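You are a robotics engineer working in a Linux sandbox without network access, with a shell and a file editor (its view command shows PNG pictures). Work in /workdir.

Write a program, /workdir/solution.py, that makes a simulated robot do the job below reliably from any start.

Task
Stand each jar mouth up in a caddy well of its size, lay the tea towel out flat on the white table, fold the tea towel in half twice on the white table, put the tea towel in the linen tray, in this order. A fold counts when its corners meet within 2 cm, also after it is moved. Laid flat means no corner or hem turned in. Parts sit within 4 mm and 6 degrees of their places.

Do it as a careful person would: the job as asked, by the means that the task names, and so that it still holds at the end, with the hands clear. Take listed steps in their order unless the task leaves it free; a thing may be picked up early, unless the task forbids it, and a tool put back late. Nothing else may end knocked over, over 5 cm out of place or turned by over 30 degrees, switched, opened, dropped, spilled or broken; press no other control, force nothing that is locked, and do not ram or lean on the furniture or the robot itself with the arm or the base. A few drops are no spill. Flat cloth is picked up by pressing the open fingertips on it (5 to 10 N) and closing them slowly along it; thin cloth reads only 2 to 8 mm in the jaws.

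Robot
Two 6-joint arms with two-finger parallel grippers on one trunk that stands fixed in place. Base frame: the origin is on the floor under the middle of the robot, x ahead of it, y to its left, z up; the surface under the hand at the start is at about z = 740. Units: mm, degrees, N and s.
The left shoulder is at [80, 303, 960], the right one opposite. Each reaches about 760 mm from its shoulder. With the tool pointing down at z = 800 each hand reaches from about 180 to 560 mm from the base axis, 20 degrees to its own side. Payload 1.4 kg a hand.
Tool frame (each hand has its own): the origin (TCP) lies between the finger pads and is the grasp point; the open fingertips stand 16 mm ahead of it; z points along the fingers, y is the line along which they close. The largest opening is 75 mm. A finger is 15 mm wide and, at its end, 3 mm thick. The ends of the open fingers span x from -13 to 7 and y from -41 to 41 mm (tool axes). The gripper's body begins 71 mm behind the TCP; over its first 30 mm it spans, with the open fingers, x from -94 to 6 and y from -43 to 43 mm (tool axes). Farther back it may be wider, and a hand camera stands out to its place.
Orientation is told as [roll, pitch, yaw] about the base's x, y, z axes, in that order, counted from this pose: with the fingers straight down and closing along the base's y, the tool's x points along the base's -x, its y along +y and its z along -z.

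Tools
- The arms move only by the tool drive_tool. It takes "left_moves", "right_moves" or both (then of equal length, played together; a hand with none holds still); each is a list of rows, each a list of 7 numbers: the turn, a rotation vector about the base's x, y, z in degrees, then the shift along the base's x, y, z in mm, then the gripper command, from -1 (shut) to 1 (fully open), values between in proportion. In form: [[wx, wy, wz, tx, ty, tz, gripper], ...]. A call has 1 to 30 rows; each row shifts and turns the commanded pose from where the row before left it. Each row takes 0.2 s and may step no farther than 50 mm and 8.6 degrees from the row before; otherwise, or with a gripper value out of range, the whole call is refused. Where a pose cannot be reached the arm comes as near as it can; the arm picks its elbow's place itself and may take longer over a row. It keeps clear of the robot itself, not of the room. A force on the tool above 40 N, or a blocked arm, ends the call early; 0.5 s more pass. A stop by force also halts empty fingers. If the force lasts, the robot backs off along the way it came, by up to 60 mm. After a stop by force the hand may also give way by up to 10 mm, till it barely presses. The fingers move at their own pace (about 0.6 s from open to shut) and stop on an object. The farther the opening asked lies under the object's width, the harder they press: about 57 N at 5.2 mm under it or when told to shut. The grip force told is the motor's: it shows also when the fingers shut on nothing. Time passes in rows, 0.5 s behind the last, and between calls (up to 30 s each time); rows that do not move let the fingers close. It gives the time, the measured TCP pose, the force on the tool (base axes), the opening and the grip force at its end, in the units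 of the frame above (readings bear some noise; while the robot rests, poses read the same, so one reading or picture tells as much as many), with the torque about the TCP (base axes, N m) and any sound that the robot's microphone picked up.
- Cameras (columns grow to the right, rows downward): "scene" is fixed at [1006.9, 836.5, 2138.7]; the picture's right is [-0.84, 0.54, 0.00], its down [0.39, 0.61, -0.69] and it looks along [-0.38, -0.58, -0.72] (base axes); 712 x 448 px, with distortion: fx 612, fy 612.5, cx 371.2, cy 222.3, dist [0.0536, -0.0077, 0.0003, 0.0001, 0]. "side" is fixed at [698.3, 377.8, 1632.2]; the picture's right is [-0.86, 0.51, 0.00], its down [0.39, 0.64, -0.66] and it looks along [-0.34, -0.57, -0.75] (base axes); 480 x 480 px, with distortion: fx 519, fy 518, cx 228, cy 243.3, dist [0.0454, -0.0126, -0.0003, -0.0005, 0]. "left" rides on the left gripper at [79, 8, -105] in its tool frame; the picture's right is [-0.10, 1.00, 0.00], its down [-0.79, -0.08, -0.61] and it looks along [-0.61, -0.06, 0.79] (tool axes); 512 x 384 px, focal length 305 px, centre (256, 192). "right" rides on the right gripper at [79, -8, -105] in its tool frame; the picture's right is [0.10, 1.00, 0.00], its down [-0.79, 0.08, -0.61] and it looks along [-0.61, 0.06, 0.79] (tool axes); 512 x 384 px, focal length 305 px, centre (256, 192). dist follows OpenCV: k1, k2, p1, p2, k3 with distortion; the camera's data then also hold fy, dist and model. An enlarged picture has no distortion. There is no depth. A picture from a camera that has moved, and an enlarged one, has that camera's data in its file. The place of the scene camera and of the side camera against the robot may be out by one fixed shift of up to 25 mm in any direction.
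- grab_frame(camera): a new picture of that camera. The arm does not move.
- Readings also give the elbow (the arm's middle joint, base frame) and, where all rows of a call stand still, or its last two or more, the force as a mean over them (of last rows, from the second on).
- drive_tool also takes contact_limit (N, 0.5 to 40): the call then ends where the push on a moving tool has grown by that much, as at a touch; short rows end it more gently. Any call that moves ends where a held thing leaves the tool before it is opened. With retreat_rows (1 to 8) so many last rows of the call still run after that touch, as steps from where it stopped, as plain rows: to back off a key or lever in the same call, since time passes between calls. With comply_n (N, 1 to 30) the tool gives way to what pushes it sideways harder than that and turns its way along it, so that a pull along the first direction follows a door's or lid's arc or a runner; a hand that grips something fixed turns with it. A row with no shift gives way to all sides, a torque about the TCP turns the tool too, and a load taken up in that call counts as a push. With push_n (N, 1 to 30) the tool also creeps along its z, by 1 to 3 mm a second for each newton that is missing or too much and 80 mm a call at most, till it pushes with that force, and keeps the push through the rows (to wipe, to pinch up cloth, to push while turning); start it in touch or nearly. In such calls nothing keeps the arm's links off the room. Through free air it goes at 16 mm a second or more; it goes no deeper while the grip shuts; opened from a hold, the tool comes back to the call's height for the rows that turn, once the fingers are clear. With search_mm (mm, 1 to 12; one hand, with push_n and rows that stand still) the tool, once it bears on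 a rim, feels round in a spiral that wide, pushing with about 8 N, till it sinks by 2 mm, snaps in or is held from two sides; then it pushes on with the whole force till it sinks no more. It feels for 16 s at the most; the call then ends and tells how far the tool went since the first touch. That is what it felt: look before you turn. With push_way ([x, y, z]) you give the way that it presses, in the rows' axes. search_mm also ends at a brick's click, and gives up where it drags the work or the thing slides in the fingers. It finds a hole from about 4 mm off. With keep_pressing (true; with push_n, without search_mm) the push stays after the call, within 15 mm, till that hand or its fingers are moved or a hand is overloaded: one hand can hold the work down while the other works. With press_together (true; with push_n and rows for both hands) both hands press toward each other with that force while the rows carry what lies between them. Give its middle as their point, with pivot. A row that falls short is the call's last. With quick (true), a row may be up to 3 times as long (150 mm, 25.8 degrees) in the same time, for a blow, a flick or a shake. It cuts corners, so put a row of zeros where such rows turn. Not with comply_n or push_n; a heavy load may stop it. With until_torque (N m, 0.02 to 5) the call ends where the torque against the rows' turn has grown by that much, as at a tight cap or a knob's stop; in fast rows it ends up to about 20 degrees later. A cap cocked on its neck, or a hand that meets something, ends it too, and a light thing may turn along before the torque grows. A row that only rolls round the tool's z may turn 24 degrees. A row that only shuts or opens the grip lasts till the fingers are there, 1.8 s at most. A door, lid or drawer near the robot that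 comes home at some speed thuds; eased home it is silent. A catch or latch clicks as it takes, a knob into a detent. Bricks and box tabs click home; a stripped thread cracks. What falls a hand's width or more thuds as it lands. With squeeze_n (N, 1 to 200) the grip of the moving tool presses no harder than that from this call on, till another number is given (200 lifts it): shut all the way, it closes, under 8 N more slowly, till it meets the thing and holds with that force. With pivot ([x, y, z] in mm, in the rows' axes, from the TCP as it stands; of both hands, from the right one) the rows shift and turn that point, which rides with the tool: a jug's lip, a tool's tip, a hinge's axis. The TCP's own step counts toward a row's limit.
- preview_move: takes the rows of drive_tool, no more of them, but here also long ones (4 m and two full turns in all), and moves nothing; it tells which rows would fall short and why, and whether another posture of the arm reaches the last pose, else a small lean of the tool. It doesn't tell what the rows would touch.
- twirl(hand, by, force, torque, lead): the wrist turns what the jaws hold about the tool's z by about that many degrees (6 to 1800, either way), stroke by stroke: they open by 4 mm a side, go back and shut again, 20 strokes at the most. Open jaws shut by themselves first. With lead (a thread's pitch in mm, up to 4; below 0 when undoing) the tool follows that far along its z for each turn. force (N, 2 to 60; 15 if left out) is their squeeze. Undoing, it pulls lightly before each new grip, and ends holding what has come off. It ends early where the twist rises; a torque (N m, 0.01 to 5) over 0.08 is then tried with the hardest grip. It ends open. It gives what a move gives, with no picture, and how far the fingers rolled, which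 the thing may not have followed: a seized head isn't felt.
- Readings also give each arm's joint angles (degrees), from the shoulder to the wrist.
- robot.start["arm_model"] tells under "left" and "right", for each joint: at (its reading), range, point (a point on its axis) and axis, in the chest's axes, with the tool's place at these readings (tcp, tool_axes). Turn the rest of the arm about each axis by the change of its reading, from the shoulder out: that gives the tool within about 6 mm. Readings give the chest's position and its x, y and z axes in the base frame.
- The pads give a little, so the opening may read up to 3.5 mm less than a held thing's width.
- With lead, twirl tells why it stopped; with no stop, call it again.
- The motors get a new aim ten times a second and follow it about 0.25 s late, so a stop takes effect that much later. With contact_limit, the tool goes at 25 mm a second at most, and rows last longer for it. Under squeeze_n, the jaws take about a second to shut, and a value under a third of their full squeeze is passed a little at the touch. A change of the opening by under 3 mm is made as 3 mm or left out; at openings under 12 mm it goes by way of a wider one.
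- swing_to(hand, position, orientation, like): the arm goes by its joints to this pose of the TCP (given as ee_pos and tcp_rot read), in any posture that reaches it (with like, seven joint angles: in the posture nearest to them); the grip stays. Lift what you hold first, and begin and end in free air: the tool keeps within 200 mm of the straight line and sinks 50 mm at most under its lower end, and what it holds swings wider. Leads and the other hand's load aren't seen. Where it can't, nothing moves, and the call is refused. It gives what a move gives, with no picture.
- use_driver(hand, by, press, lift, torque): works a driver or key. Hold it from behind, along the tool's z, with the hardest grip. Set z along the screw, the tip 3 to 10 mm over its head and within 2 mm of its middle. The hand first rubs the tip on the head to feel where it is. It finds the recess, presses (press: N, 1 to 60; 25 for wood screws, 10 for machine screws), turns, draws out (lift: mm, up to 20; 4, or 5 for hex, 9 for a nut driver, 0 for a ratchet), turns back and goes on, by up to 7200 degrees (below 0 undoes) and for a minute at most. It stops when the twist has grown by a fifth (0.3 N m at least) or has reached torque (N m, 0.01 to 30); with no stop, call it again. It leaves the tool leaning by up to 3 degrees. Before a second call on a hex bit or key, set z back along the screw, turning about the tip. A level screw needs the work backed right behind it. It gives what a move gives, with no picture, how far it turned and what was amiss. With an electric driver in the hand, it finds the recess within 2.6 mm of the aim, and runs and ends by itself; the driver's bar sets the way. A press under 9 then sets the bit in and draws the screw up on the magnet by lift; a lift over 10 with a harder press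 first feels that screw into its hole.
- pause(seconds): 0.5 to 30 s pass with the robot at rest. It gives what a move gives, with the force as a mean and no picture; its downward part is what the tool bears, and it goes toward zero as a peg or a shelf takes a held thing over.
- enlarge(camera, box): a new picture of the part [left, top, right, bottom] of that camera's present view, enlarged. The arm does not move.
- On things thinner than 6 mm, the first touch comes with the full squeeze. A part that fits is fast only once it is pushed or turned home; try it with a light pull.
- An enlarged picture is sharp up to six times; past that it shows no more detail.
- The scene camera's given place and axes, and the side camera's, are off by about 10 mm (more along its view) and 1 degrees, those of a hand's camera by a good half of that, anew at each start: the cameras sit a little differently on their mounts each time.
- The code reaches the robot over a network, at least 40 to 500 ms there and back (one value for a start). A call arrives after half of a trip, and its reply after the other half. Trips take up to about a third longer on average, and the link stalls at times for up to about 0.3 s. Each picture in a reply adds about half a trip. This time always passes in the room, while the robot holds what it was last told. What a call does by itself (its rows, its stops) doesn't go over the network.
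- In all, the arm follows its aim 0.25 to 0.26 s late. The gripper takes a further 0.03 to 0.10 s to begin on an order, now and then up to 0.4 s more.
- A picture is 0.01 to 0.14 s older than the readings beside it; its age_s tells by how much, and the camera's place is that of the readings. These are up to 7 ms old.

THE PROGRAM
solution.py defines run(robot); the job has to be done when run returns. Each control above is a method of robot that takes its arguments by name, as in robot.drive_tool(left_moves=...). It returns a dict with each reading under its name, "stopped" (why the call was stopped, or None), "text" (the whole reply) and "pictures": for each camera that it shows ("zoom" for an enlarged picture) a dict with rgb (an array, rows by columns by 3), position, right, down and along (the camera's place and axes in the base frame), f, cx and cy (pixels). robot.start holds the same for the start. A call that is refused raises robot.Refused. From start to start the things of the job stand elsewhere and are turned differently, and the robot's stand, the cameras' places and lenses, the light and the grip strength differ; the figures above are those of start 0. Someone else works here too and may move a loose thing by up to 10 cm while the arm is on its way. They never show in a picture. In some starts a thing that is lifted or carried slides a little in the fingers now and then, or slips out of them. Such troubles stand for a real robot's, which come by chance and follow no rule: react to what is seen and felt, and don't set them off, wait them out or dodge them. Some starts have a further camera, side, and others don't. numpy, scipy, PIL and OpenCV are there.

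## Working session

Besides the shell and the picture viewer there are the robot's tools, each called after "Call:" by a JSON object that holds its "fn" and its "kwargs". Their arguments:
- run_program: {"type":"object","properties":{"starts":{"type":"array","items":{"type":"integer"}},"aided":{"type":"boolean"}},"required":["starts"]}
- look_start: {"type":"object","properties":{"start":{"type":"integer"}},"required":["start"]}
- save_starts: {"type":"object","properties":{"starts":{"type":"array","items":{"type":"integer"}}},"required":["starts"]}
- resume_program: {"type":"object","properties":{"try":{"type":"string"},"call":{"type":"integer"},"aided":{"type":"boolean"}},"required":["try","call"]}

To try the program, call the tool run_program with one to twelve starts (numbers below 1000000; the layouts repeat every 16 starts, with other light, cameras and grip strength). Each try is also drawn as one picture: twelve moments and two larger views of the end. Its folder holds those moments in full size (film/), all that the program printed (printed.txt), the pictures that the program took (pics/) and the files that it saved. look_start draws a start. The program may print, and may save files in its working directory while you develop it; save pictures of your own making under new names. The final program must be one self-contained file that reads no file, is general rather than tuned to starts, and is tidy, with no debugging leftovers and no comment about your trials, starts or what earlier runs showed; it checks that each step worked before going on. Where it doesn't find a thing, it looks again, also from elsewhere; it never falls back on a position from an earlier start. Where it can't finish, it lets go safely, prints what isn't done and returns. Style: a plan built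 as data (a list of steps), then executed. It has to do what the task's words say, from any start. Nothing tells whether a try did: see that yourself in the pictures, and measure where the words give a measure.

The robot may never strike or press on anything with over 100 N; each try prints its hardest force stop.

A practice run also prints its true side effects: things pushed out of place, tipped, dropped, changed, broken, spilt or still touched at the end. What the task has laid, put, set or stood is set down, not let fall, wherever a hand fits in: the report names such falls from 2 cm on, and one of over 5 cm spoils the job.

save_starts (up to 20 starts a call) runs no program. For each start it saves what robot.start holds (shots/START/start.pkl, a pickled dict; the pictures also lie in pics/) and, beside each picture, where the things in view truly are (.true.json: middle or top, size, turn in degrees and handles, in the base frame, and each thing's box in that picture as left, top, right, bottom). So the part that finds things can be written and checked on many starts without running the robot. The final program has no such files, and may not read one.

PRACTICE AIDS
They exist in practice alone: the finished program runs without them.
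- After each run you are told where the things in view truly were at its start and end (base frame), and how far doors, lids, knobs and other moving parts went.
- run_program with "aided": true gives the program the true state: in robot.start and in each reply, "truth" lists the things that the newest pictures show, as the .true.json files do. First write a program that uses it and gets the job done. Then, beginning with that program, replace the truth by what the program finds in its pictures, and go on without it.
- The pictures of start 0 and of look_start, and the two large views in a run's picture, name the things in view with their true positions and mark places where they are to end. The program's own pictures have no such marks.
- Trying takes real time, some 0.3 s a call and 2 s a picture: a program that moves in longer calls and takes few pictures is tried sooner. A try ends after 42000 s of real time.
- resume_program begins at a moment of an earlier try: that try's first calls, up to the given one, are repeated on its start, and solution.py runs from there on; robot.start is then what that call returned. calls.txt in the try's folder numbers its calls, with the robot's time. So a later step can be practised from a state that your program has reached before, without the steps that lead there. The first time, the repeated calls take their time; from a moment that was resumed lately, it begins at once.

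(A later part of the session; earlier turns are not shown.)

View /workdir/view/a.png

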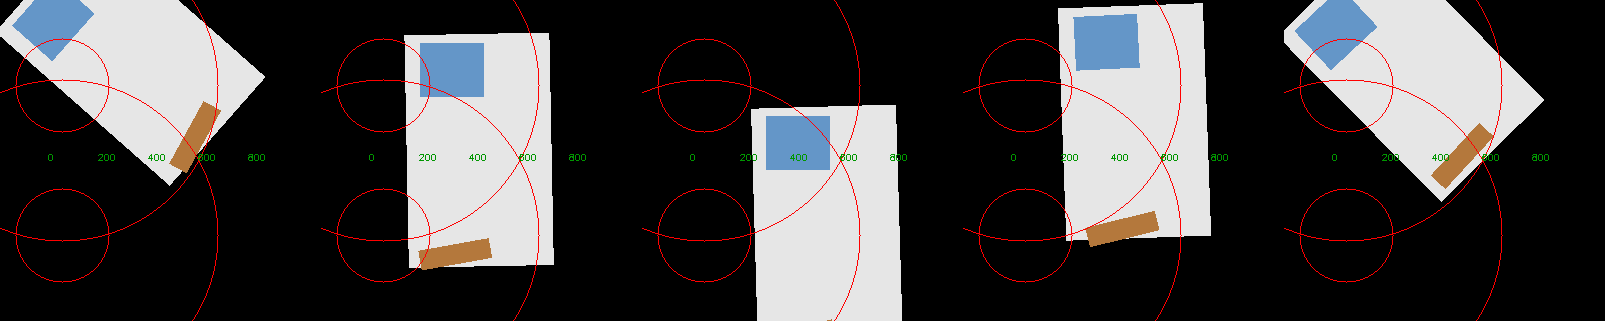

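```bash
cd /workdir; cat > /tmp/e.py <<'EOF'
import sys; sys.path.insert(0,'/workdir/dev')
from ed import *
between('72_towel_haul.py','class Spreading(Haul):','class Hooking(Haul):','''class Spreading(Haul):
    """How far the hands can part shows only in the air, so the lay is planned anew there."""

    def refitted(self, pull, last):
        """A pull along the hand's present path, but lower if the hands are as far apart as on a long hem."""
        track, top, floor = pull.track.copy(), pull.track[TOP, 2], pull.track[-1, 2]
        track[TOP + 1:] = pull.arm.tip_at(self.paths[pull.arm][last:-2 * SUBSTEPS:SUBSTEPS])
        if self.span(last) + 2 * pull.kind.depth > (TOWEL_WIDTH + TOWEL_LENGTH) / 2:
            track[TOP + 1:, 2] -= (track[TOP + 1:, 2] - floor) * (top - TABLE_Z - TOWEL_WIDTH) / (top - floor)
        return replace(pull, track=track)

    def stretch(self, first, last):
        parted = {arm: path.copy() for arm, path in self.paths.items()}
        super().stretch(first, last)
        anew = Haul(self.station, *(self.refitted(pull, last) for pull in self.pulls.values()))
        if anew.cost < 1e3 and all(abs(path[last] - arm.joints).max() < 60 * DEG for arm, path in anew.paths.items()):
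            self.paths = anew.paths
        elif self.mutual_gap < 8:
            self.paths = parted
            self.rig.set_jaws({self.arms[0]: CORNER_PINCH.opening})


''')
sub('74_towel_steps.py',
("""        option.make = Haul if is_long or is_short else Spreading
""",""),
("""    return [option for order in ([0, 1], [1, 0]) for option in lays(
        station, grips[order], outwards[order], unit(grips[order[1]] - grips[order[0]]),
        (TOWEL_LENGTH + 50, TOWEL_WIDTH), kind, TOWEL_LENGTH + 45)]
""","""    return [replace(option, cost=option.cost + penalty) for order in ([0, 1], [1, 0]) for span, penalty in SPAN_COSTS.items()
            for option in lays(station, grips[order], outwards[order], unit(grips[order[1]] - grips[order[0]]),
                               (span + 5, TOWEL_WIDTH), kind, span)]
"""),
("CREASE_ROLL, DRAG_COSTS = 14.0, {70: 0, 30: 10}","CREASE_ROLL, DRAG_COSTS, SPAN_COSTS = 14.0, {70: 0, 30: 10}, {433: 0, 330: 14}"),
("    yield [replace(option, cost=option.cost + cost(hem) + penalty) for hem in hems","    yield [Option(option.cost + cost(hem) + penalty, option.pulls, Spreading) for hem in hems"),
("    return [replace(option, cost=option.cost + penalty) for order in","    return [Option(option.cost + penalty, option.pulls, Spreading) for order in"))
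sub('20_rig.py',("""        self.call("swing_to", hand=arm.name, position=position.tolist(), orientation=angles.tolist(),
                  like=arm.angles)
""","""        with suppress(Trouble):
            self.call("swing_to", hand=arm.name, position=position.tolist(), orientation=angles.tolist(), like=arm.angles)
"""))
between('74_towel_steps.py','    def align(self, shape):','    def spread(self):','''    def align(self, shape):
        """Nudges the top layer of the folded towel till it covers those under it, as long as that helps."""
        station, totals = self.station, []
        while self.is_folded(shape, slack=18):
            corners = [see_corner(station, patch) for patch in self.oblong.loose_corners(station.room.floor(self.oblong.middle))]
            ledges = [ledge for corner in corners for ledge in corner.ledges()]
            widest = max(ledges, key=lambda ledge: ledge.width)
            totals.append(sum(ledge.width for ledge in ledges))
            options = nudges(station, widest, 2 ** shape.creases)
            if max(corner.notch for corner in corners) > NOTCHED:
                break
            if widest.width > ALIGNED and totals[-1] < min(totals[:-2], default=np.inf) - 3 and best_haul(station, options):
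                self.haul([options])
            elif self.is_folded(shape) and widest.width < 18:
                self.offset = np.clip(sum(ledge.width * ledge.top.hems[0] for ledge in ledges) @ self.oblong.axes[:, 1], -12, 12)
                return
            else:
                break
        raise Trouble("the corners of the folded tea towel do not meet")

''')
sub('74_towel_steps.py',("TRUE_CORNER, ALIGNED, STAIR = 7.5, 9.5, 16.0","TRUE_CORNER, ALIGNED, NOTCHED, STAIR = 7.5, 9.5, 20.0, 16.0"))
sub('/workdir/dev/kit3.py',
("""        save(st,tw.tag)
""","""        lite=Towel.__new__(Towel); lite.__dict__.update({k:v for k,v in tw.__dict__.items() if k in('outline','area','points','middle','footprint','corners')}); lite.stored_hems=tw.hems(); st.lite=lite
        save(st,tw.tag)
"""),
("""'%.0f@%d %.0f@%d'%(r[0].width,r[0].place,r[1].width,r[1].place)""","""'%.0f@%d %.0f@%d n%.0f'%(r[0].width,r[0].place,r[1].width,r[1].place,K.notch)"""),
("""    trace('gather',lambda r,h,arms,k:...,Haul)
""","""    trace('stretch',lambda r,h,a,b:('span %.0f'%h.span(b),'top %.0f'%(h.arms[0].tip_at(h.paths[h.arms[0]][b])[2]-740),'planned %.0f'%norm(np.subtract(*[p.track[-1] for p in h.pulls.values()])),grips(h)),Spreading)
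"""),
("(v.opening,v.lead,v.drop,v.force)==(k.opening,k.lead,k.drop,k.force)","(v.strictness>20 and k.strictness or v.opening,v.lead,v.drop,v.force)==(k.strictness if v.strictness>20 else k.opening,k.lead,k.drop,k.force)"))
open('/workdir/dev/x_full.py','w').write('''TIME_CAP=5400
class Enough(Exception): pass
def instrument(robot,st):
    if robot.truth: trace_jars(robot,st)
    watch_work(st,'folds')
    old=TowelWork.haul
    def haul(self,choices):
        if time.time()-SPY.t0>TIME_CAP: raise Enough()
        return old(self,choices)
    TowelWork.haul=haul
    trace('better_places',lambda r,*a:[(round(c),m[:2].round(),round(bearing(ax[:,0])/DEG)) for c,m,ax in r] or ...)
    trace('has_moved',lambda r,*a:r or ...,Towel)
    trace('align',lambda r,w,*a:round(w.offset),TowelWork)
def experiment(robot):
    plain=make_plan
    def traced_plan(st):
        instrument(robot,st); plan=plain(st)
        plan=plan[:-1]+[replace(s) for k in range(3) for s in plan[2:-1]]+plan[-1:]
        for k,step in enumerate(plan):
            def action(f=step.action,step=step,k=k):
                say('STEP',step.aim)
                try: f()
                except Trouble as e: say('STEP FAILED',e); raise
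                except Enough: raise
                except Exception: print(traceback.format_exc()); raise
                say('STEP DONE',step.aim,*(state(st) if k>1 else ())); save(st,'step%d'%k)
            step.action=action
            if k>1: step.tries=20
        return plan
    globals()['make_plan']=traced_plan
    try: real_run(robot)
    except Enough: say('ENOUGH')
''')
EOF
python3 /tmp/e.py; cat dev/x_smoke.py; python3 build.py x_smoke.py; timeout 500 python3 dev/fake.py 1 runs/026_start1/t325.pk; tail -40 /tmp/fake_start1/out.txt | cut -c1-200
```

```text
exec(open('/workdir/dev/x_full.py').read())
def experiment(robot):
    st=take_over(robot,'/workdir/runs/026_start1/t325.pk'); robot.known['tea towel']=pickle.load(open('/workdir/runs/026_start1/t325.pk','rb'))[1]['tea towel']; instrument(robot,st)
    w=TowelWork(st); st.room.towel=np.array([[450.,0]])+square_steps(150,50)[:,:2]
    say(FLAT.fits(w.towel),w.lies_flat(),w.ways); say(single_corners(st,w.towel)); w.haul(spreads(st,w.towel,CORNER_PINCH,[c for c,f in single_corners(st,w.towel)],w.held,w.corners()[1])); say(w.held); w.haul(spreads(st,w.towel,CORNER_PINCH,[],w.held,w.corners()[1])); say(w.held); w.haul([tip_spreads(st,w.towel,np.array(w.towel.tips()[:2]))])
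    w.ways=np.array([[.7,.7,0]]); w.fold(halvings,halving_cost,0); say(w.ways)
    w.towel.corners=at_height([[400,-100],[400+310,-100],[710,90],[400,90]],740.)-[90,0,0]; w.ways=np.array([[.7,.7,0],[0,-1,0]]); w.fold(doublings,partial(doubling_cost,5),0); say(w.ways)
    w.towel.corners=at_height([[400,-100],[555,-100],[555,90],[400,90]],740.); w.ways=np.array([[.7,.7,0],[0,-1,0],[1,0,0]]); w.haul_in_place(towings,towing_cost,0); say(w.ways)
    w.towel.corners=at_height([[300,-100],[490,-100],[490,55],[300,55]],740.); w.ways=np.array([[.7,.7,0],[-1,0,0],[0,-1,0]]); w.haul_in_place(towings,towing_cost,0); say(w.ways)
    c=w.oblong.loose_corners(740.); say(c)
    w.haul([nudges(st,Ledge(c[0],20.,12),4)])
    w.ways=w.ways[:2]; w.is_folded=lambda *a,**k:True
    with suppress(Trouble): w.align(HALVED)
    say(w.offset)
3544 lines
[342 2393s r54 c54] better_places [(40, array([426., -87.]), -80), (6, array([425., -27.]), -80)]
[342 2393s r54 c55] HAUL Slide WIDE_TOUCH c2.7 gap999 turn-100 l [477  -5]>[424 -26]
[380 2576s r55 c56] done [[498, -9, 5], [476, -156, 15], [518, -58, 59], [550, 125, 1]] [149, 194, 144, 116, 76, 291]  
[380 2576s r55 c56] [[ 0.57 -0.81  0.  ]
 [-0.98  0.17  0.  ]
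 [-0.17 -0.98  0.  ]]
[399 2626s r58 c58] SAVED t399 after call 399
[399 2626s r58 c58] see_towel ('t399', 'area 0.31 seen 1.00 rag 51', 'sides', array([341., 217., 135., 159.]), 'true', [149, 194, 144, 116, 76, 291], array([ 5., 15., 59.,  1.]), 'err', array([123., 2
[399 2626s r59 c59] HAUL Towing SCOOP c5.5 gap999 turn0 r [ 395 -105]>[ 448 -408]
[434 2790s r60 c60] clamp ([('r', 3.2, 0)], [[498, -9, 5], [476, -156, 15], [518, -58, 59], [550, 125, 1]], [149, 194, 144, 116, 76, 291])
[442 2815s r60 c60] done [[498, -9, 5], [476, -156, 15], [518, -58, 59], [550, 125, 1]] [149, 194, 144, 116, 76, 291]  
[442 2815s r60 c60] [[ 0.7  0.7  0. ]
 [-1.   0.   0. ]
 [ 0.  -1.   0. ]]
[461 2865s r62 c63] SAVED t461 after call 461
[461 2865s r62 c63] see_towel ('t461', 'area 0.14 seen 1.00 rag 18', 'sides', array([ 95., 214.,  65., 212.]), 'true', [149, 194, 144, 116, 76, 291], array([ 5., 15., 59.,  1.]), 'err', array([  8., 1
[461 2865s r62 c63] [Patch(corner=array([490.38,  49.51, 748.  ]), hems=array([[ 0.06, -1.  ,  0.  ],
       [-1.  , -0.06, -0.  ]]), pale=array([0.66, 0.74, 0.  ]), spot=(26, 26), half=48)]
[461 2865s r63 c63] HAUL Nudge NUDGE c0.6 gap999 turn0 l [478  40]>[478  40]
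[467 2879s r64 c64] sight ('left', array([ 5., 15.]), 'true corners', [[59.0, -4.0], [-72.0, -64.0]])
[506 3068s r64 c64] done [[498, -9, 5], [476, -156, 15], [518, -58, 59], [550, 125, 1]] [149, 194, 144, 116, 76, 291]  
[515 3090s r65 c66] SAVED t515 after call 515
[515 3090s r65 c66] see_towel ('t515', 'area 0.81 seen 1.00 rag 43', 'sides', array([125., 412., 348., 449.]), 'true', [149, 194, 144, 116, 76, 291], array([ 5., 15., 59.,  1.]), 'err', array([215., 2
[524 3120s r65 c66] ledges 26@12 29@12 n0 at [ 260. -137.] top [25. 30.] true 
[524 3120s r65 c66] ledges 29@12 -0@12 n1 at [ 678. -114.] top [28. -2.] true 
[524 3120s r66 c66] HAUL Nudge NUDGE c0.3 gap999 turn0 r [288 -99]>[288 -99]
[531 3137s r67 c67] sight ('right', array([0., 0.]), 'true corners', [[183.0, -54.0], [213.0, 93.0]])
[551 3216s r67 c67] done [[498, -9, 5], [476, -156, 15], [518, -58, 59], [550, 125, 1]] [149, 194, 144, 116, 76, 291]  
[558 3228s r68 c68] SAVED t558 after call 558
[558 3228s r68 c68] see_towel ('t558', 'area 0.54 seen 1.00 rag 10', 'sides', array([208., 309., 224., 302.]), 'true', [149, 194, 144, 116, 76, 291], array([ 5., 15., 59.,  1.]), 'err', array([120., 1
[567 3262s r68 c69] ledges 10@12 -0@12 n0 at [ 265. -140.] top [10.  0.] true 
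[567 3262s r68 c69] ledges 29@12 11@12 n0 at [ 643. -114.] top [28.  9.] true 
[567 3262s r68 c69] HAUL Nudge NUDGE c17.4 gap999 turn0 r [620 -87]>[620 -87]
[573 3277s r69 c70] sight ('right', array([-0., 10.]), 'true corners', [[33.0, 113.0], [82.0, 132.0]])
[595 3370s r69 c70] done [[498, -9, 5], [476, -156, 15], [518, -58, 59], [550, 125, 1]] [149, 194, 144, 116, 76, 291]  
[602 3383s r70 c71] SAVED t602 after call 602
[602 3383s r70 c71] see_towel ('t602', 'area 0.71 seen 1.00 rag 12', 'sides', array([226., 375., 231., 368.]), 'true', [149, 194, 144, 116, 76, 291], array([ 5., 15., 59.,  1.]), 'err', array([166., 2
[611 3418s r71 c71] align TROUBLE a corner of the tea towel is not in sight
[611 3418s r71 c71] 0.0
[611 3418s r71 c71] END maxrss 322
```

```bash
cd /workdir; grep -E "HAUL|stretch|TROUBLE|Error" /tmp/fake_start1/out.txt | cut -c1-200 | head -30
```

```text
[39 124s r10 c10] HAUL Spreading CORNER c4.3 gap52 turn-1 r [589 -21]>[ 680 -179] l [587 135]>[680 168]
[94 539s r12 c12] stretch ('span 321', 'top 395', 'planned 348', [('r', 3.2, 0), ('l', 3.2, 0)])
[111 634s r20 c21] HAUL Spreading CORNER c8.4 gap37 turn1 l [297 131]>[288 187] r [295 -20]>[ 288 -160]
[156 1013s r22 c22] stretch ('span 238', 'top 417', 'planned 348', [('l', 3.2, 0), ('r', 3.2, 0)])
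[170 1082s r30 c30] HAUL Spreading TOP_LAYER c2.1 gap136 turn55 r [311 -35]>[ 621 -182] l [580 151]>[621 250]
[221 1498s r31 c32] stretch ('span 314', 'top 323', 'planned 433', [('r', 3.2, 0), ('l', 3.2, 0)])
[236 1576s r41 c42] HAUL Haul MIDDLE c1.4 gap38 turn2 r [424 -31]>[ 520 -105] l [430 155]>[520  92]
[325 2346s r51 c51] HAUL Doubling HOOK c21.1 gap51 turn-1 l [464  62]>[581  85] r [451 -58]>[563 -56]
[329 2359s r51 c52] HAUL Hooking HOOK c10.4 gap20 turn-58 l [439 142]>[464  62] r [389  38]>[386  54]
[332 2375s r51 c52] haul TROUBLE the right arm has no clear way
[332 2375s r51 c52] haul TROUBLE the right arm has no clear way
[342 2393s r54 c55] HAUL Slide WIDE_TOUCH c2.7 gap999 turn-100 l [477  -5]>[424 -26]
[399 2626s r59 c59] HAUL Towing SCOOP c5.5 gap999 turn0 r [ 395 -105]>[ 448 -408]
[461 2865s r63 c63] HAUL Nudge NUDGE c0.6 gap999 turn0 l [478  40]>[478  40]
[524 3120s r66 c66] HAUL Nudge NUDGE c0.3 gap999 turn0 r [288 -99]>[288 -99]
[567 3262s r68 c69] HAUL Nudge NUDGE c17.4 gap999 turn0 r [620 -87]>[620 -87]
[611 3418s r71 c71] align TROUBLE a corner of the tea towel is not in sight
```

```bash
cd /workdir; cat > dev/t95.py <<'EOF'
# offline: doubling at the best places
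import sys; sys.path.insert(0,'/workdir/dev')
import sol,pickle,numpy as np,time
from sol import *
for p in sys.argv[1:]:
  st,_=pickle.load(open(p,'rb')); R=st.room; print(p,R.table.place.round(1))
  def put(a,q): a.read=a.to_read(q,a.sense*0); a.sense*=0
  for x,y,face in ((470,0,280),(470,60,280),(470,0,80),(450,-60,80),(430,0,270),(430,0,90)):
    ax=turn_about(2,(face+180)*DEG); c=np.array([x,y,TABLE_Z])+np.array([[1,1,0],[-1,1,0],[-1,-1,0],[1,-1,0]])*[95,155,0]@ax.T
    ob=Oblong(c,np.array([(ax[:,0]+ax[:,1])/1.41,ax[:,0]])); t=time.time()
    opts=sorted(doublings(st,ob)); h=best_haul(st,opts[:10],enough=2)
    if not h: print(x,y,face,'none',len(opts)); continue
    k=h.hooking; hook,helper=k.arms; g=k.gap(hook,k.paths[hook],helper,slice(None))[::SUBSTEPS].round().astype(int)
    put(hook,k.paths[hook][0]); put(helper,FOLDED+[55*DEG*helper.side,0,0,0,0,0]); hook.opening=hook.width=46; helper.opening=helper.width=64
    try: r=len(st.route(helper,k.paths[helper][0]))
    except Trouble: r='NO ROUTE'
    put(hook,k.paths[hook][-2*SUBSTEPS-1]); put(helper,k.paths[helper][-1])
    try: r2=len(st.route(helper,h.paths[helper][0]))
    except Trouble: r2='NO ROUTE'
    tool=helper.forward(k.paths[helper][SUBSTEPS])[1]
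    print(x,y,face,'cost %.0f hooking %.0f'%(h.cost,k.cost),'gaps',g,r,r2,'helper z',tool[:,2].round(2),'y',tool[:,1].round(2),'%.0fs'%(time.time()-t),flush=True)
EOF
python3 build.py x_full.py; python3 dev/t95.py runs/092_start69/step1.pk; sed -i 's/plough = \[\*\[(-25, -80, 30)\] \* 2, (-25, -72, 3)/plough = [*[(-5, -125, 30)] * 2, (-25, -72, 3)/' src/74*; python3 build.py x_full.py; python3 dev/t95.py runs/092_start69/step1.pk
```

```text
3562 lines
runs/092_start69/step1.pk [ 494.3 -154.1    1.5]
470 0 280 cost 23 hooking 12 gaps [47 41 47 47 21 26 30 44 39 32] 50 28 helper z [ 0.33  0.11 -0.94] y [ 0.17 -0.98 -0.06] 3s
470 60 280 cost 23 hooking 12 gaps [49 24 45 43 22 30 40 45 46 42] 48 26 helper z [ 0.13  0.12 -0.98] y [ 0.42 -0.9  -0.06] 3s
470 0 80 none 0
450 -60 80 cost 28 hooking 13 gaps [40 28 38 43 31 41 40 29 37 37] 47 48 helper z [ 0.63 -0.15 -0.76] y [ 0.17  0.98 -0.06] 3s
430 0 270 cost 22 hooking 11 gaps [51 27 46 43 28 31 40 45 45 45] 51 25 helper z [ 0.15  0.1  -0.98] y [ 0.26 -0.96 -0.06] 3s
430 0 90 none 0
3562 lines
runs/092_start69/step1.pk [ 494.3 -154.1    1.5]
470 0 280 cost 19 hooking 8 gaps [48 48 77 45 29 39 42 35 41 40] 48 48 helper z [ 0.33  0.11 -0.94] y [-0.17  0.98  0.06] 2s
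470 60 280 cost 19 hooking 8 gaps [42 42 77 47 30 40 41 35 40 39] 45 48 helper z [ 0.16  0.08 -0.98] y [-0.17  0.98  0.06] 2s
470 0 80 none 0
450 -60 80 none 0
430 0 270 cost 21 hooking 9 gaps [42 42 71 41 27 34 28 21 28 35] 48 54 helper z [ 0.    0.06 -1.  ] y [0.   1.   0.06] 2s
430 0 90 none 0
```

```bash
cd /workdir; sed -i 's/plough = \[\*\[(-5, -125, 30)\] \* 2/plough = [*[(5, -100, 45)] * 2/' src/74*; python3 build.py x_full.py; (python3 dev/t95.py runs/092_start69/step1.pk > /tmp/o1 & python3 dev/t95.py runs/092_start66/step1.pk runs/092_start70/step1.pk > /tmp/o2; wait); cat /tmp/o1 /tmp/o2
```

```text
3562 lines
runs/092_start69/step1.pk [ 494.3 -154.1    1.5]
470 0 280 cost 20 hooking 9 gaps [38 28 54 45 29 39 42 35 41 40] 49 48 helper z [ 0.33  0.11 -0.94] y [-0.17  0.98  0.06] 2s
470 60 280 cost 20 hooking 8 gaps [38 29 54 47 30 40 41 35 40 39] 47 48 helper z [ 0.33  0.11 -0.94] y [-0.17  0.98  0.06] 3s
470 0 80 none 0
450 -60 80 cost 29 hooking 14 gaps [41 28 50 43 31 41 40 29 37 37] 48 48 helper z [ 0.33 -0.11 -0.94] y [ 0.17  0.98 -0.06] 3s
430 0 270 cost 21 hooking 10 gaps [44 45 71 43 28 31 40 45 45 45] 52 25 helper z [ 0.15  0.1  -0.98] y [ 0.26 -0.96 -0.06] 3s
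430 0 90 cost 53 hooking 36 gaps [50 28 60 34 29 39 39 28 37 54] 44 48 helper z [-0.18 -0.01 -0.98] y [ 0.26  0.96 -0.06] 3s
runs/092_start66/step1.pk [493.8 -31.2   1.6]
470 0 280 cost 20 hooking 8 gaps [41 28 50 46 31 35 35 29 37 37] 49 47 helper z [ 0.33  0.11 -0.94] y [-0.17  0.98  0.06] 2s
470 60 280 cost 19 hooking 7 gaps [41 29 51 45 31 38 40 29 51 51] 47 48 helper z [ 0.33  0.11 -0.94] y [-0.17  0.98  0.06] 3s
470 0 80 cost 19 hooking 8 gaps [37 27 52 44 34 41 40 40 47 41] 49 48 helper z [ 0.33 -0.11 -0.94] y [ 0.17  0.98 -0.06] 2s
450 -60 80 cost 18 hooking 8 gaps [38 27 52 45 34 35 50 40 47 46] 48 48 helper z [ 0.33 -0.11 -0.94] y [ 0.17  0.98 -0.06] 3s
430 0 270 cost 21 hooking 9 gaps [29 28 40 43 26 34 41 29 37 37] 49 41 helper z [ 0.34  0.05 -0.94] y [0.   1.   0.06] 3s
430 0 90 cost 20 hooking 9 gaps [42 43 75 43 26 31 40 45 46 46] 50 26 helper z [-0.01 -0.05 -1.  ] y [-0.26 -0.96  0.06] 2s
runs/092_start70/step1.pk [495.3 -72.9   1.6]
470 0 280 cost 18 hooking 8 gaps [41 29 54 45 31 38 39 29 37 37] 49 47 helper z [ 0.33  0.11 -0.94] y [-0.17  0.98  0.06] 3s
470 60 280 cost 18 hooking 7 gaps [41 29 54 45 31 41 40 29 53 53] 47 48 helper z [ 0.33  0.11 -0.94] y [-0.17  0.98  0.06] 3s
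470 0 80 cost 21 hooking 10 gaps [51 27 40 46 28 38 40 35 42 42] 47 48 helper z [ 0.33 -0.11 -0.94] y [ 0.17  0.98 -0.06] 3s
450 -60 80 cost 19 hooking 8 gaps [37 27 54 45 28 39 45 35 42 42] 48 48 helper z [ 0.33 -0.11 -0.94] y [ 0.17  0.98 -0.06] 3s
430 0 270 cost 19 hooking 8 gaps [42 29 45 40 27 34 41 29 37 37] 47 41 helper z [ 0.34  0.05 -0.94] y [0.   1.   0.06] 3s
430 0 90 cost 22 hooking 11 gaps [45 43 49 39 22 31 40 45 46 46] 52 26 helper z [-0.01 -0.05 -1.  ] y [-0.26 -0.96  0.06] 3s
```

```bash
cd /workdir; for d in runs/07[7-9]* runs/08* runs/090*; do echo $d $(stat -c '%w' $d/out.txt | cut -c12-19) $(stat -c '%y' $d/out.txt | cut -c12-19); done; for d in runs/092*; do echo $d $(stat -c '%w' $d/out.txt | cut -c12-19) $(stat -c '%y' $d/out.txt | cut -c12-19); done; grep -n "SAVED t227\|SAVED t261\|SAVED t281\|SAVED t343" runs/076_start34/out.txt; grep -E "SAVED (t309|t347|t369)" runs/092_start70/out.txt
```

```text
runs/077_start34 02:42:11 02:43:56
runs/078_start34 02:45:14 02:47:58
runs/079_start34 02:49:07 02:51:28
runs/080_start34 02:52:02 02:54:04
runs/081_start34 02:54:30 02:56:23
runs/082_start34 03:01:32 03:06:04
runs/083_start34 03:06:30 03:10:05
runs/084_start34 03:12:19 03:16:17
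runs/085_start34 03:16:48 03:21:03
runs/086_start34 03:27:08 03:27:09
runs/087_start34 03:41:50 03:42:41
runs/088_start34 03:56:34 04:00:23
runs/089_start34 04:01:41 04:15:39
runs/090_start34 04:22:20 04:27:02
runs/092_start65 06:12:30 07:23:01
runs/092_start66 06:12:30 07:30:43
runs/092_start67 06:12:05 07:30:06
runs/092_start68 06:12:05 07:27:21
runs/092_start69 06:12:02 07:30:21
runs/092_start70 06:12:26 06:56:21
runs/092_start71 06:12:05 07:28:08
runs/092_start72 06:12:02 07:28:07
runs/092_start73 06:12:30 06:33:04
runs/092_start75 06:12:30 07:29:17
runs/092_start77 06:12:05 06:39:32
runs/092_start79 06:12:30 07:29:39
43:[227 436s r688 c28] SAVED t227 after call 227
53:[261 504s r838 c39] SAVED t261 after call 261
60:[281 551s r928 c51] SAVED t281 after call 281
72:[343 668s r1281 c62] SAVED t343 after call 343
[309 694s r1274 c67] SAVED t309 after call 309
[347 792s r1459 c78] SAVED t347 after call 347
[369 861s r1565 c88] SAVED t369 after call 369
```

```bash
cd /workdir; sed -i 's/\*\[(2, 30, 50)\] \* 3, (0, 30, 42)/*[(2, 30, 55)] * 3, (0, 30, 45)/' src/74*; python3 build.py x_full.py; df -h /workdir | tail -1
```

```text
3562 lines
/dev/vda        252G   11G   72G  13% /
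```

Call:
{"fn": "run_program", "kwargs": {"starts": [80,81,82,83,84,85,86,87,88,89,90,91], "aided": true}}

```text
start 80: the program ran to its end; ended at 2081 s after 769 calls; force stops 1, the hardest at 40 N; side effects: none; picture: runs/094_start80/film.png
truly, at the start (base frame, mm): jar caddy middle [533.0, -22.0, 757.0], turned -138.0 degrees; small washed jar middle [554.0, -206.0, 773.0], turned -109.0 degrees; small washed jar middle [418.0, -56.0, 773.0], turned -148.0 degrees; large washed jar middle [567.0, -358.0, 787.0], turned -147.0 degrees; large washed jar middle [333.0, -165.0, 787.0], turned -139.0 degrees; tea towel middle [337.0, -373.0, 763.0], its own corners [[355.0, -356.0, 741.0], [214.0, -416.0, 763.0], [297.0, -378.0, 802.0], [461.0, -342.0, 741.0]], 23% lying open; tray top [26.0, -528.0, 744.0], turned -135.0 degrees; linen tray middle [26.0, -528.0, 752.0], turned -135.0 degrees
truly, at the end (base frame, mm): jar caddy middle [522.0, -33.0, 780.0], turned 35.0 degrees; small washed jar middle [532.0, 116.0, 760.0], turned -59.0 degrees; small washed jar middle [572.0, 84.0, 760.0], turned 109.0 degrees; large washed jar middle [697.0, -103.0, 768.0], turned -52.0 degrees; large washed jar middle [590.0, -33.0, 771.0], turned -69.0 degrees; tea towel middle [405.0, -372.0, 749.0], its own corners [[562.0, -255.0, 748.0], [222.0, -320.0, 741.0], [436.0, -262.0, 741.0], [526.0, -545.0, 741.0]], 55% lying open; white table top [323.0, -373.0, 740.0], turned 45.0 degrees; tray top [26.0, -528.0, 744.0], turned -135.0 degrees; linen tray middle [26.0, -528.0, 752.0], turned -135.0 degrees

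start 81: the program ran to its end; ended at 2226 s after 874 calls; force stops 0; side effects: none; picture: runs/094_start81/film.png
truly, at the start (base frame, mm): jar caddy middle [563.0, 397.0, 757.0], turned -108.0 degrees; small washed jar middle [315.0, 358.0, 773.0], turned 122.0 degrees; small washed jar middle [332.0, 94.0, 773.0], turned -70.0 degrees; large washed jar middle [498.0, 188.0, 787.0], turned 0.0 degrees; large washed jar middle [415.0, 139.0, 787.0], turned -31.0 degrees; tea towel middle [500.0, -30.0, 761.0], its own corners [[495.0, -18.0, 745.0], [471.0, -165.0, 755.0], [515.0, -67.0, 799.0], [549.0, 115.0, 741.0]], 24% lying open; white table top [542.0, -35.0, 740.0], turned 90.0 degrees; tray top [442.0, -355.0, 744.0], turned -90.0 degrees; linen tray middle [442.0, -355.0, 752.0], turned -90.0 degrees
truly, at the end (base frame, mm): jar caddy middle [560.0, 396.0, 757.0], turned -109.0 degrees; small washed jar middle [514.0, 411.0, 783.0], turned 52.0 degrees; small washed jar middle [455.0, 432.0, 783.0], turned -7.0 degrees; large washed jar middle [581.0, 388.0, 797.0], turned 9.0 degrees; large washed jar middle [655.0, 364.0, 797.0], turned -9.0 degrees; tea towel middle [438.0, 28.0, 742.0], its own corners [[290.0, 224.0, 751.0], [277.0, -155.0, 743.0], [589.0, -171.0, 741.0], [559.0, 214.0, 746.0]], 97% lying open; white table top [542.0, -35.0, 740.0], turned 90.0 degrees; tray top [442.0, -355.0, 744.0], turned -90.0 degrees; linen tray middle [442.0, -355.0, 752.0], turned -90.0 degrees

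start 82: the program ran to its end; ended at 2520 s after 954 calls; force stops 0; side effects: none; picture: runs/094_start82/film.png
truly, at the start (base frame, mm): jar caddy middle [389.0, 342.0, 757.0], turned 92.0 degrees; small washed jar middle [615.0, 170.0, 773.0], turned -111.0 degrees; small washed jar middle [284.0, 156.0, 773.0], turned 18.0 degrees; large washed jar middle [715.0, 222.0, 787.0], turned -6.0 degrees; large washed jar middle [373.0, 167.0, 787.0], turned 144.0 degrees; tea towel middle [504.0, -32.0, 761.0], its own corners [[509.0, 8.0, 741.0], [428.0, -138.0, 760.0], [465.0, -55.0, 798.0], [590.0, 75.0, 741.0]], 24% lying open; tray top [392.0, -355.0, 744.0], turned -90.0 degrees; linen tray middle [392.0, -355.0, 752.0], turned -90.0 degrees
truly, at the end (base frame, mm): jar caddy middle [386.0, 344.0, 757.0], turned 93.0 degrees; small washed jar middle [433.0, 345.0, 783.0], turned -92.0 degrees; small washed jar middle [495.0, 348.0, 783.0], turned 122.0 degrees; large washed jar middle [364.0, 342.0, 797.0], turned 32.0 degrees; large washed jar middle [284.0, 338.0, 797.0], turned 168.0 degrees; tea towel middle [467.0, 3.0, 743.0], its own corners [[422.0, 166.0, 745.0], [392.0, 152.0, 753.0], [393.0, -157.0, 742.0], [359.0, -114.0, 741.0]], 48% lying open; white table top [492.0, -35.0, 740.0], turned 90.0 degrees; tray top [392.0, -355.0, 744.0], turned -90.0 degrees; linen tray middle [392.0, -355.0, 752.0], turned -90.0 degrees

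start 83: the program ran to its end; ended at 2322 s after 921 calls; force stops 0; side effects: none; picture: runs/094_start83/film.png
truly, at the start (base frame, mm): jar caddy middle [454.0, 357.0, 757.0], turned 86.0 degrees; small washed jar middle [707.0, 265.0, 773.0], turned -151.0 degrees; small washed jar middle [464.0, 206.0, 773.0], turned -142.0 degrees; large washed jar middle [567.0, 248.0, 787.0], turned -90.0 degrees; large washed jar middle [391.0, 79.0, 787.0], turned -74.0 degrees; tea towel middle [543.0, -67.0, 764.0], its own corners [[541.0, -45.0, 741.0], [496.0, -157.0, 764.0], [516.0, -87.0, 823.0], [559.0, 83.0, 741.0]], 22% lying open; white table top [542.0, -35.0, 740.0], turned 90.0 degrees; tray top [442.0, -355.0, 744.0], turned -90.0 degrees; linen tray middle [442.0, -355.0, 752.0], turned -90.0 degrees
truly, at the end (base frame, mm): jar caddy middle [448.0, 355.0, 757.0], turned 86.0 degrees; small washed jar middle [497.0, 352.0, 783.0], turned -125.0 degrees; small washed jar middle [558.0, 349.0, 783.0], turned -122.0 degrees; large washed jar middle [346.0, 361.0, 797.0], turned -32.0 degrees; large washed jar middle [424.0, 357.0, 797.0], turned -35.0 degrees; tea towel middle [484.0, -13.0, 743.0], its own corners [[393.0, 144.0, 741.0], [412.0, 152.0, 741.0], [382.0, -155.0, 752.0], [386.0, -173.0, 744.0]], 51% lying open; white table top [542.0, -35.0, 740.0], turned 90.0 degrees; tray top [442.0, -355.0, 744.0], turned -90.0 degrees; linen tray middle [442.0, -355.0, 752.0], turned -90.0 degrees

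start 84: the program ran to its end; ended at 2354 s after 916 calls; force stops 0; side effects: none; picture: runs/094_start84/film.png
truly, at the start (base frame, mm): jar caddy middle [452.0, 300.0, 757.0], turned -90.0 degrees; small washed jar middle [565.0, 141.0, 773.0], turned -70.0 degrees; small washed jar middle [347.0, 211.0, 773.0], turned -120.0 degrees; large washed jar middle [668.0, 85.0, 787.0], turned -152.0 degrees; large washed jar middle [395.0, 97.0, 787.0], turned 73.0 degrees; tea towel middle [509.0, -115.0, 758.0], its own corners [[502.0, -95.0, 743.0], [425.0, -222.0, 767.0], [550.0, -180.0, 765.0], [556.0, 28.0, 741.0]], 27% lying open; white table top [542.0, -85.0, 740.0], turned 90.0 degrees; tray top [442.0, -405.0, 744.0], turned -90.0 degrees; linen tray middle [442.0, -405.0, 752.0], turned -90.0 degrees
truly, at the end (base frame, mm): jar caddy middle [449.0, 304.0, 757.0], turned -89.0 degrees; small washed jar middle [338.0, 302.0, 783.0], turned -19.0 degrees; small washed jar middle [401.0, 302.0, 783.0], turned -85.0 degrees; large washed jar middle [473.0, 305.0, 797.0], turned -157.0 degrees; large washed jar middle [549.0, 305.0, 797.0], turned 105.0 degrees; tea towel middle [479.0, -5.0, 742.0], its own corners [[394.0, -164.0, 755.0], [391.0, -153.0, 756.0], [383.0, 153.0, 741.0], [394.0, 146.0, 753.0]], 50% lying open; white table top [542.0, -85.0, 740.0], turned 90.0 degrees; tray top [442.0, -405.0, 744.0], turned -90.0 degrees; linen tray middle [442.0, -405.0, 752.0], turned -90.0 degrees

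start 85: the program ran to its end; ended at 2487 s after 984 calls; force stops 1, the hardest at 40 N; side effects: none; picture: runs/094_start85/film.png
truly, at the start (base frame, mm): jar caddy middle [436.0, 262.0, 757.0], turned -91.0 degrees; small washed jar middle [424.0, 127.0, 773.0], turned -80.0 degrees; small washed jar middle [323.0, 125.0, 773.0], turned -49.0 degrees; large washed jar middle [650.0, 43.0, 787.0], turned -61.0 degrees; large washed jar middle [344.0, 44.0, 787.0], turned -17.0 degrees; tea towel middle [447.0, -171.0, 760.0], its own corners [[466.0, -151.0, 741.0], [368.0, -294.0, 755.0], [400.0, -192.0, 792.0], [543.0, -88.0, 741.0]], 24% lying open; white table top [492.0, -135.0, 740.0], turned 90.0 degrees; tray top [392.0, -455.0, 744.0], turned -90.0 degrees; linen tray middle [392.0, -455.0, 752.0], turned -90.0 degrees
truly, at the end (base frame, mm): jar caddy middle [435.0, 267.0, 757.0], turned -92.0 degrees; small washed jar middle [324.0, 269.0, 783.0], turned -86.0 degrees; small washed jar middle [386.0, 268.0, 783.0], turned -7.0 degrees; large washed jar middle [537.0, 264.0, 797.0], turned -75.0 degrees; large washed jar middle [457.0, 267.0, 797.0], turned 18.0 degrees; tea towel middle [477.0, 6.0, 743.0], its own corners [[372.0, 159.0, 741.0], [392.0, 162.0, 743.0], [396.0, -150.0, 753.0], [388.0, -156.0, 741.0]], 50% lying open; white table top [492.0, -135.0, 740.0], turned 90.0 degrees; tray top [392.0, -455.0, 744.0], turned -90.0 degrees; linen tray middle [392.0, -455.0, 752.0], turned -90.0 degrees

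start 86: the program ran to its end; ended at 1929 s after 718 calls; force stops 0; side effects: none; picture: runs/094_start86/film.png
truly, at the start (base frame, mm): jar caddy middle [455.0, 346.0, 757.0], turned 117.0 degrees; small washed jar middle [626.0, 186.0, 773.0], turned -54.0 degrees; small washed jar middle [253.0, 321.0, 773.0], turned -150.0 degrees; large washed jar middle [604.0, 61.0, 787.0], turned -59.0 degrees; large washed jar middle [440.0, 172.0, 787.0], turned -38.0 degrees; tea towel middle [485.0, -101.0, 760.0], its own corners [[476.0, -88.0, 741.0], [487.0, -232.0, 765.0], [465.0, -139.0, 780.0], [490.0, 55.0, 741.0]], 24% lying open; white table top [492.0, -85.0, 740.0], turned 90.0 degrees; tray top [392.0, -405.0, 744.0], turned -90.0 degrees; linen tray middle [392.0, -405.0, 752.0], turned -90.0 degrees
truly, at the end (base frame, mm): jar caddy middle [452.0, 342.0, 757.0], turned 116.0 degrees; small washed jar middle [550.0, 391.0, 783.0], turned -15.0 degrees; small washed jar middle [496.0, 363.0, 783.0], turned 93.0 degrees; large washed jar middle [430.0, 332.0, 797.0], turned -38.0 degrees; large washed jar middle [361.0, 299.0, 797.0], turned -3.0 degrees; tea towel middle [496.0, 16.0, 742.0], its own corners [[305.0, 86.0, 748.0], [686.0, 45.0, 756.0], [681.0, -140.0, 742.0], [294.0, -109.0, 741.0]], 80% lying open; white table top [492.0, -85.0, 740.0], turned 90.0 degrees; tray top [392.0, -405.0, 744.0], turned -90.0 degrees; linen tray middle [392.0, -405.0, 752.0], turned -90.0 degrees

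start 87: the program ran to its end; ended at 2396 s after 821 calls; force stops 0; side effects: none; picture: runs/094_start87/film.png
truly, at the start (base frame, mm): jar caddy middle [360.0, 380.0, 757.0], turned -68.0 degrees; small washed jar middle [442.0, 229.0, 773.0], turned 63.0 degrees; small washed jar middle [265.0, 150.0, 773.0], turned -115.0 degrees; large washed jar middle [555.0, 117.0, 787.0], turned -155.0 degrees; large washed jar middle [334.0, 50.0, 787.0], turned 82.0 degrees; tea towel middle [494.0, -107.0, 763.0], its own corners [[516.0, -93.0, 741.0], [402.0, -201.0, 763.0], [466.0, -108.0, 798.0], [593.0, -44.0, 741.0]], 23% lying open; white table top [492.0, -85.0, 740.0], turned 90.0 degrees; tray top [392.0, -405.0, 744.0], turned -90.0 degrees; linen tray middle [392.0, -405.0, 752.0], turned -90.0 degrees
truly, at the end (base frame, mm): jar caddy middle [355.0, 391.0, 757.0], turned -69.0 degrees; small washed jar middle [310.0, 375.0, 783.0], turned 123.0 degrees; small washed jar middle [253.0, 352.0, 783.0], turned -74.0 degrees; large washed jar middle [376.0, 400.0, 797.0], turned -116.0 degrees; large washed jar middle [450.0, 427.0, 797.0], turned 143.0 degrees; tea towel middle [400.0, -5.0, 744.0], its own corners [[569.0, -169.0, 741.0], [234.0, -152.0, 754.0], [246.0, 153.0, 749.0], [571.0, 137.0, 745.0]], 86% lying open; white table top [492.0, -85.0, 740.0], turned 90.0 degrees; tray top [392.0, -405.0, 744.0], turned -90.0 degrees

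start 88: the program ran to its end; ended at 2228 s after 875 calls; force stops 0; side effects: none; picture: runs/094_start88/film.png
truly, at the start (base frame, mm): jar caddy middle [425.0, 351.0, 757.0], turned -107.0 degrees; small washed jar middle [497.0, 137.0, 773.0], turned -172.0 degrees; small washed jar middle [636.0, 160.0, 773.0], turned 138.0 degrees; large washed jar middle [287.0, 123.0, 787.0], turned -147.0 degrees; large washed jar middle [386.0, 136.0, 787.0], turned 37.0 degrees; tea towel middle [384.0, -96.0, 760.0], its own corners [[383.0, -91.0, 741.0], [334.0, -211.0, 765.0], [375.0, -130.0, 787.0], [427.0, 15.0, 743.0]], 25% lying open; white table top [492.0, -85.0, 740.0], turned 90.0 degrees; tray top [392.0, -405.0, 744.0], turned -90.0 degrees; linen tray middle [392.0, -405.0, 752.0], turned -90.0 degrees
truly, at the end (base frame, mm): jar caddy middle [423.0, 353.0, 757.0], turned -106.0 degrees; small washed jar middle [316.0, 384.0, 783.0], turned -93.0 degrees; small washed jar middle [376.0, 367.0, 783.0], turned 132.0 degrees; large washed jar middle [520.0, 325.0, 797.0], turned -72.0 degrees; large washed jar middle [444.0, 346.0, 797.0], turned 73.0 degrees; tea towel middle [469.0, -3.0, 743.0], its own corners [[398.0, 168.0, 754.0], [423.0, 110.0, 742.0], [373.0, -167.0, 741.0], [371.0, -144.0, 741.0]], 51% lying open; white table top [492.0, -85.0, 740.0], turned 90.0 degrees; tray top [392.0, -405.0, 744.0], turned -90.0 degrees; linen tray middle [392.0, -405.0, 752.0], turned -90.0 degrees

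start 89: the program ran to its end; ended at 666 s after 339 calls; force stops 0; side effects: none; picture: runs/094_start89/film.png
truly, at the start (base frame, mm): jar caddy middle [341.0, 380.0, 757.0], turned -101.0 degrees; small washed jar middle [348.0, 146.0, 773.0], turned -1.0 degrees; small washed jar middle [639.0, 257.0, 773.0], turned -112.0 degrees; large washed jar middle [497.0, 217.0, 787.0], turned 13.0 degrees; large washed jar middle [301.0, 229.0, 787.0], turned -15.0 degrees; tea towel middle [419.0, -26.0, 761.0], its own corners [[428.0, -3.0, 743.0], [353.0, -140.0, 756.0], [407.0, -29.0, 787.0], [479.0, 79.0, 741.0]], 23% lying open; white table top [442.0, -35.0, 740.0], turned 90.0 degrees; tray top [342.0, -355.0, 744.0], turned -90.0 degrees; linen tray middle [342.0, -355.0, 752.0], turned -90.0 degrees
truly, at the end (base frame, mm): jar caddy middle [340.0, 386.0, 757.0], turned -101.0 degrees; small washed jar middle [347.0, 198.0, 761.0], turned 3.0 degrees; small washed jar middle [293.0, 396.0, 783.0], turned -26.0 degrees; large washed jar middle [362.0, 382.0, 797.0], turned 17.0 degrees; large washed jar middle [438.0, 368.0, 797.0], turned 52.0 degrees; tea towel middle [419.0, -26.0, 761.0], its own corners [[428.0, -3.0, 743.0], [353.0, -140.0, 756.0], [407.0, -29.0, 787.0], [479.0, 79.0, 741.0]], 23% lying open; white table top [442.0, -35.0, 740.0], turned 90.0 degrees; tray top [342.0, -355.0, 744.0], turned -90.0 degrees; linen tray middle [342.0, -355.0, 752.0], turned -90.0 degrees

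start 90: the program ran to its end; ended at 2175 s after 841 calls; force stops 0; side effects: none; picture: runs/094_start90/film.png
truly, at the start (base frame, mm): jar caddy middle [369.0, 406.0, 757.0], turned -54.0 degrees; small washed jar middle [363.0, 144.0, 773.0], turned 136.0 degrees; small washed jar middle [292.0, 236.0, 773.0], turned -9.0 degrees; large washed jar middle [615.0, 221.0, 787.0], turned -83.0 degrees; large washed jar middle [274.0, 146.0, 787.0], turned -16.0 degrees; tea towel middle [481.0, -52.0, 760.0], its own corners [[504.0, -45.0, 741.0], [428.0, -164.0, 746.0], [460.0, -77.0, 789.0], [547.0, 46.0, 742.0]], 22% lying open; white table top [492.0, -35.0, 740.0], turned 90.0 degrees; tray top [392.0, -355.0, 744.0], turned -90.0 degrees; linen tray middle [392.0, -355.0, 752.0], turned -90.0 degrees
truly, at the end (base frame, mm): jar caddy middle [367.0, 406.0, 757.0], turned -53.0 degrees; small washed jar middle [329.0, 376.0, 783.0], turned -172.0 degrees; small washed jar middle [279.0, 339.0, 783.0], turned 149.0 degrees; large washed jar middle [385.0, 419.0, 797.0], turned -54.0 degrees; large washed jar middle [447.0, 466.0, 797.0], turned 84.0 degrees; tea towel middle [381.0, -28.0, 748.0], its own corners [[208.0, -151.0, 751.0], [463.0, -159.0, 765.0], [523.0, 75.0, 741.0], [248.0, 148.0, 741.0]], 66% lying open; white table top [492.0, -35.0, 740.0], turned 90.0 degrees; tray top [392.0, -355.0, 744.0], turned -90.0 degrees; linen tray middle [392.0, -355.0, 752.0], turned -90.0 degrees

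start 91: the program ran to its end; ended at 2084 s after 849 calls; force stops 0; side effects: none; picture: runs/094_start91/film.png
truly, at the start (base frame, mm): jar caddy middle [423.0, 720.0, 757.0], turned -101.0 degrees; small washed jar middle [590.0, 592.0, 773.0], turned 44.0 degrees; small washed jar middle [389.0, 367.0, 773.0], turned 124.0 degrees; large washed jar middle [483.0, 574.0, 787.0], turned -19.0 degrees; large washed jar middle [337.0, 562.0, 787.0], turned -5.0 degrees; tea towel middle [476.0, 243.0, 761.0], its own corners [[476.0, 262.0, 741.0], [484.0, 99.0, 770.0], [439.0, 230.0, 796.0], [493.0, 400.0, 742.0]], 25% lying open; white table top [542.0, 265.0, 740.0], turned 90.0 degrees; tray top [442.0, -55.0, 744.0], turned -90.0 degrees; linen tray middle [442.0, -55.0, 752.0], turned -90.0 degrees
truly, at the end (base frame, mm): jar caddy middle [418.0, 714.0, 757.0], turned -99.0 degrees; small washed jar middle [309.0, 731.0, 783.0], turned 76.0 degrees; small washed jar middle [371.0, 721.0, 783.0], turned 120.0 degrees; large washed jar middle [518.0, 698.0, 797.0], turned -17.0 degrees; large washed jar middle [441.0, 709.0, 797.0], turned -33.0 degrees; tea towel middle [385.0, 262.0, 749.0], its own corners [[493.0, 115.0, 772.0], [487.0, 394.0, 741.0], [292.0, 430.0, 741.0], [276.0, 115.0, 766.0]], 59% lying open; white table top [542.0, 265.0, 740.0], turned 90.0 degrees; tray top [442.0, -56.0, 744.0], turned -90.0 degrees; linen tray middle [442.0, -56.0, 752.0], turned -90.0 degrees
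```

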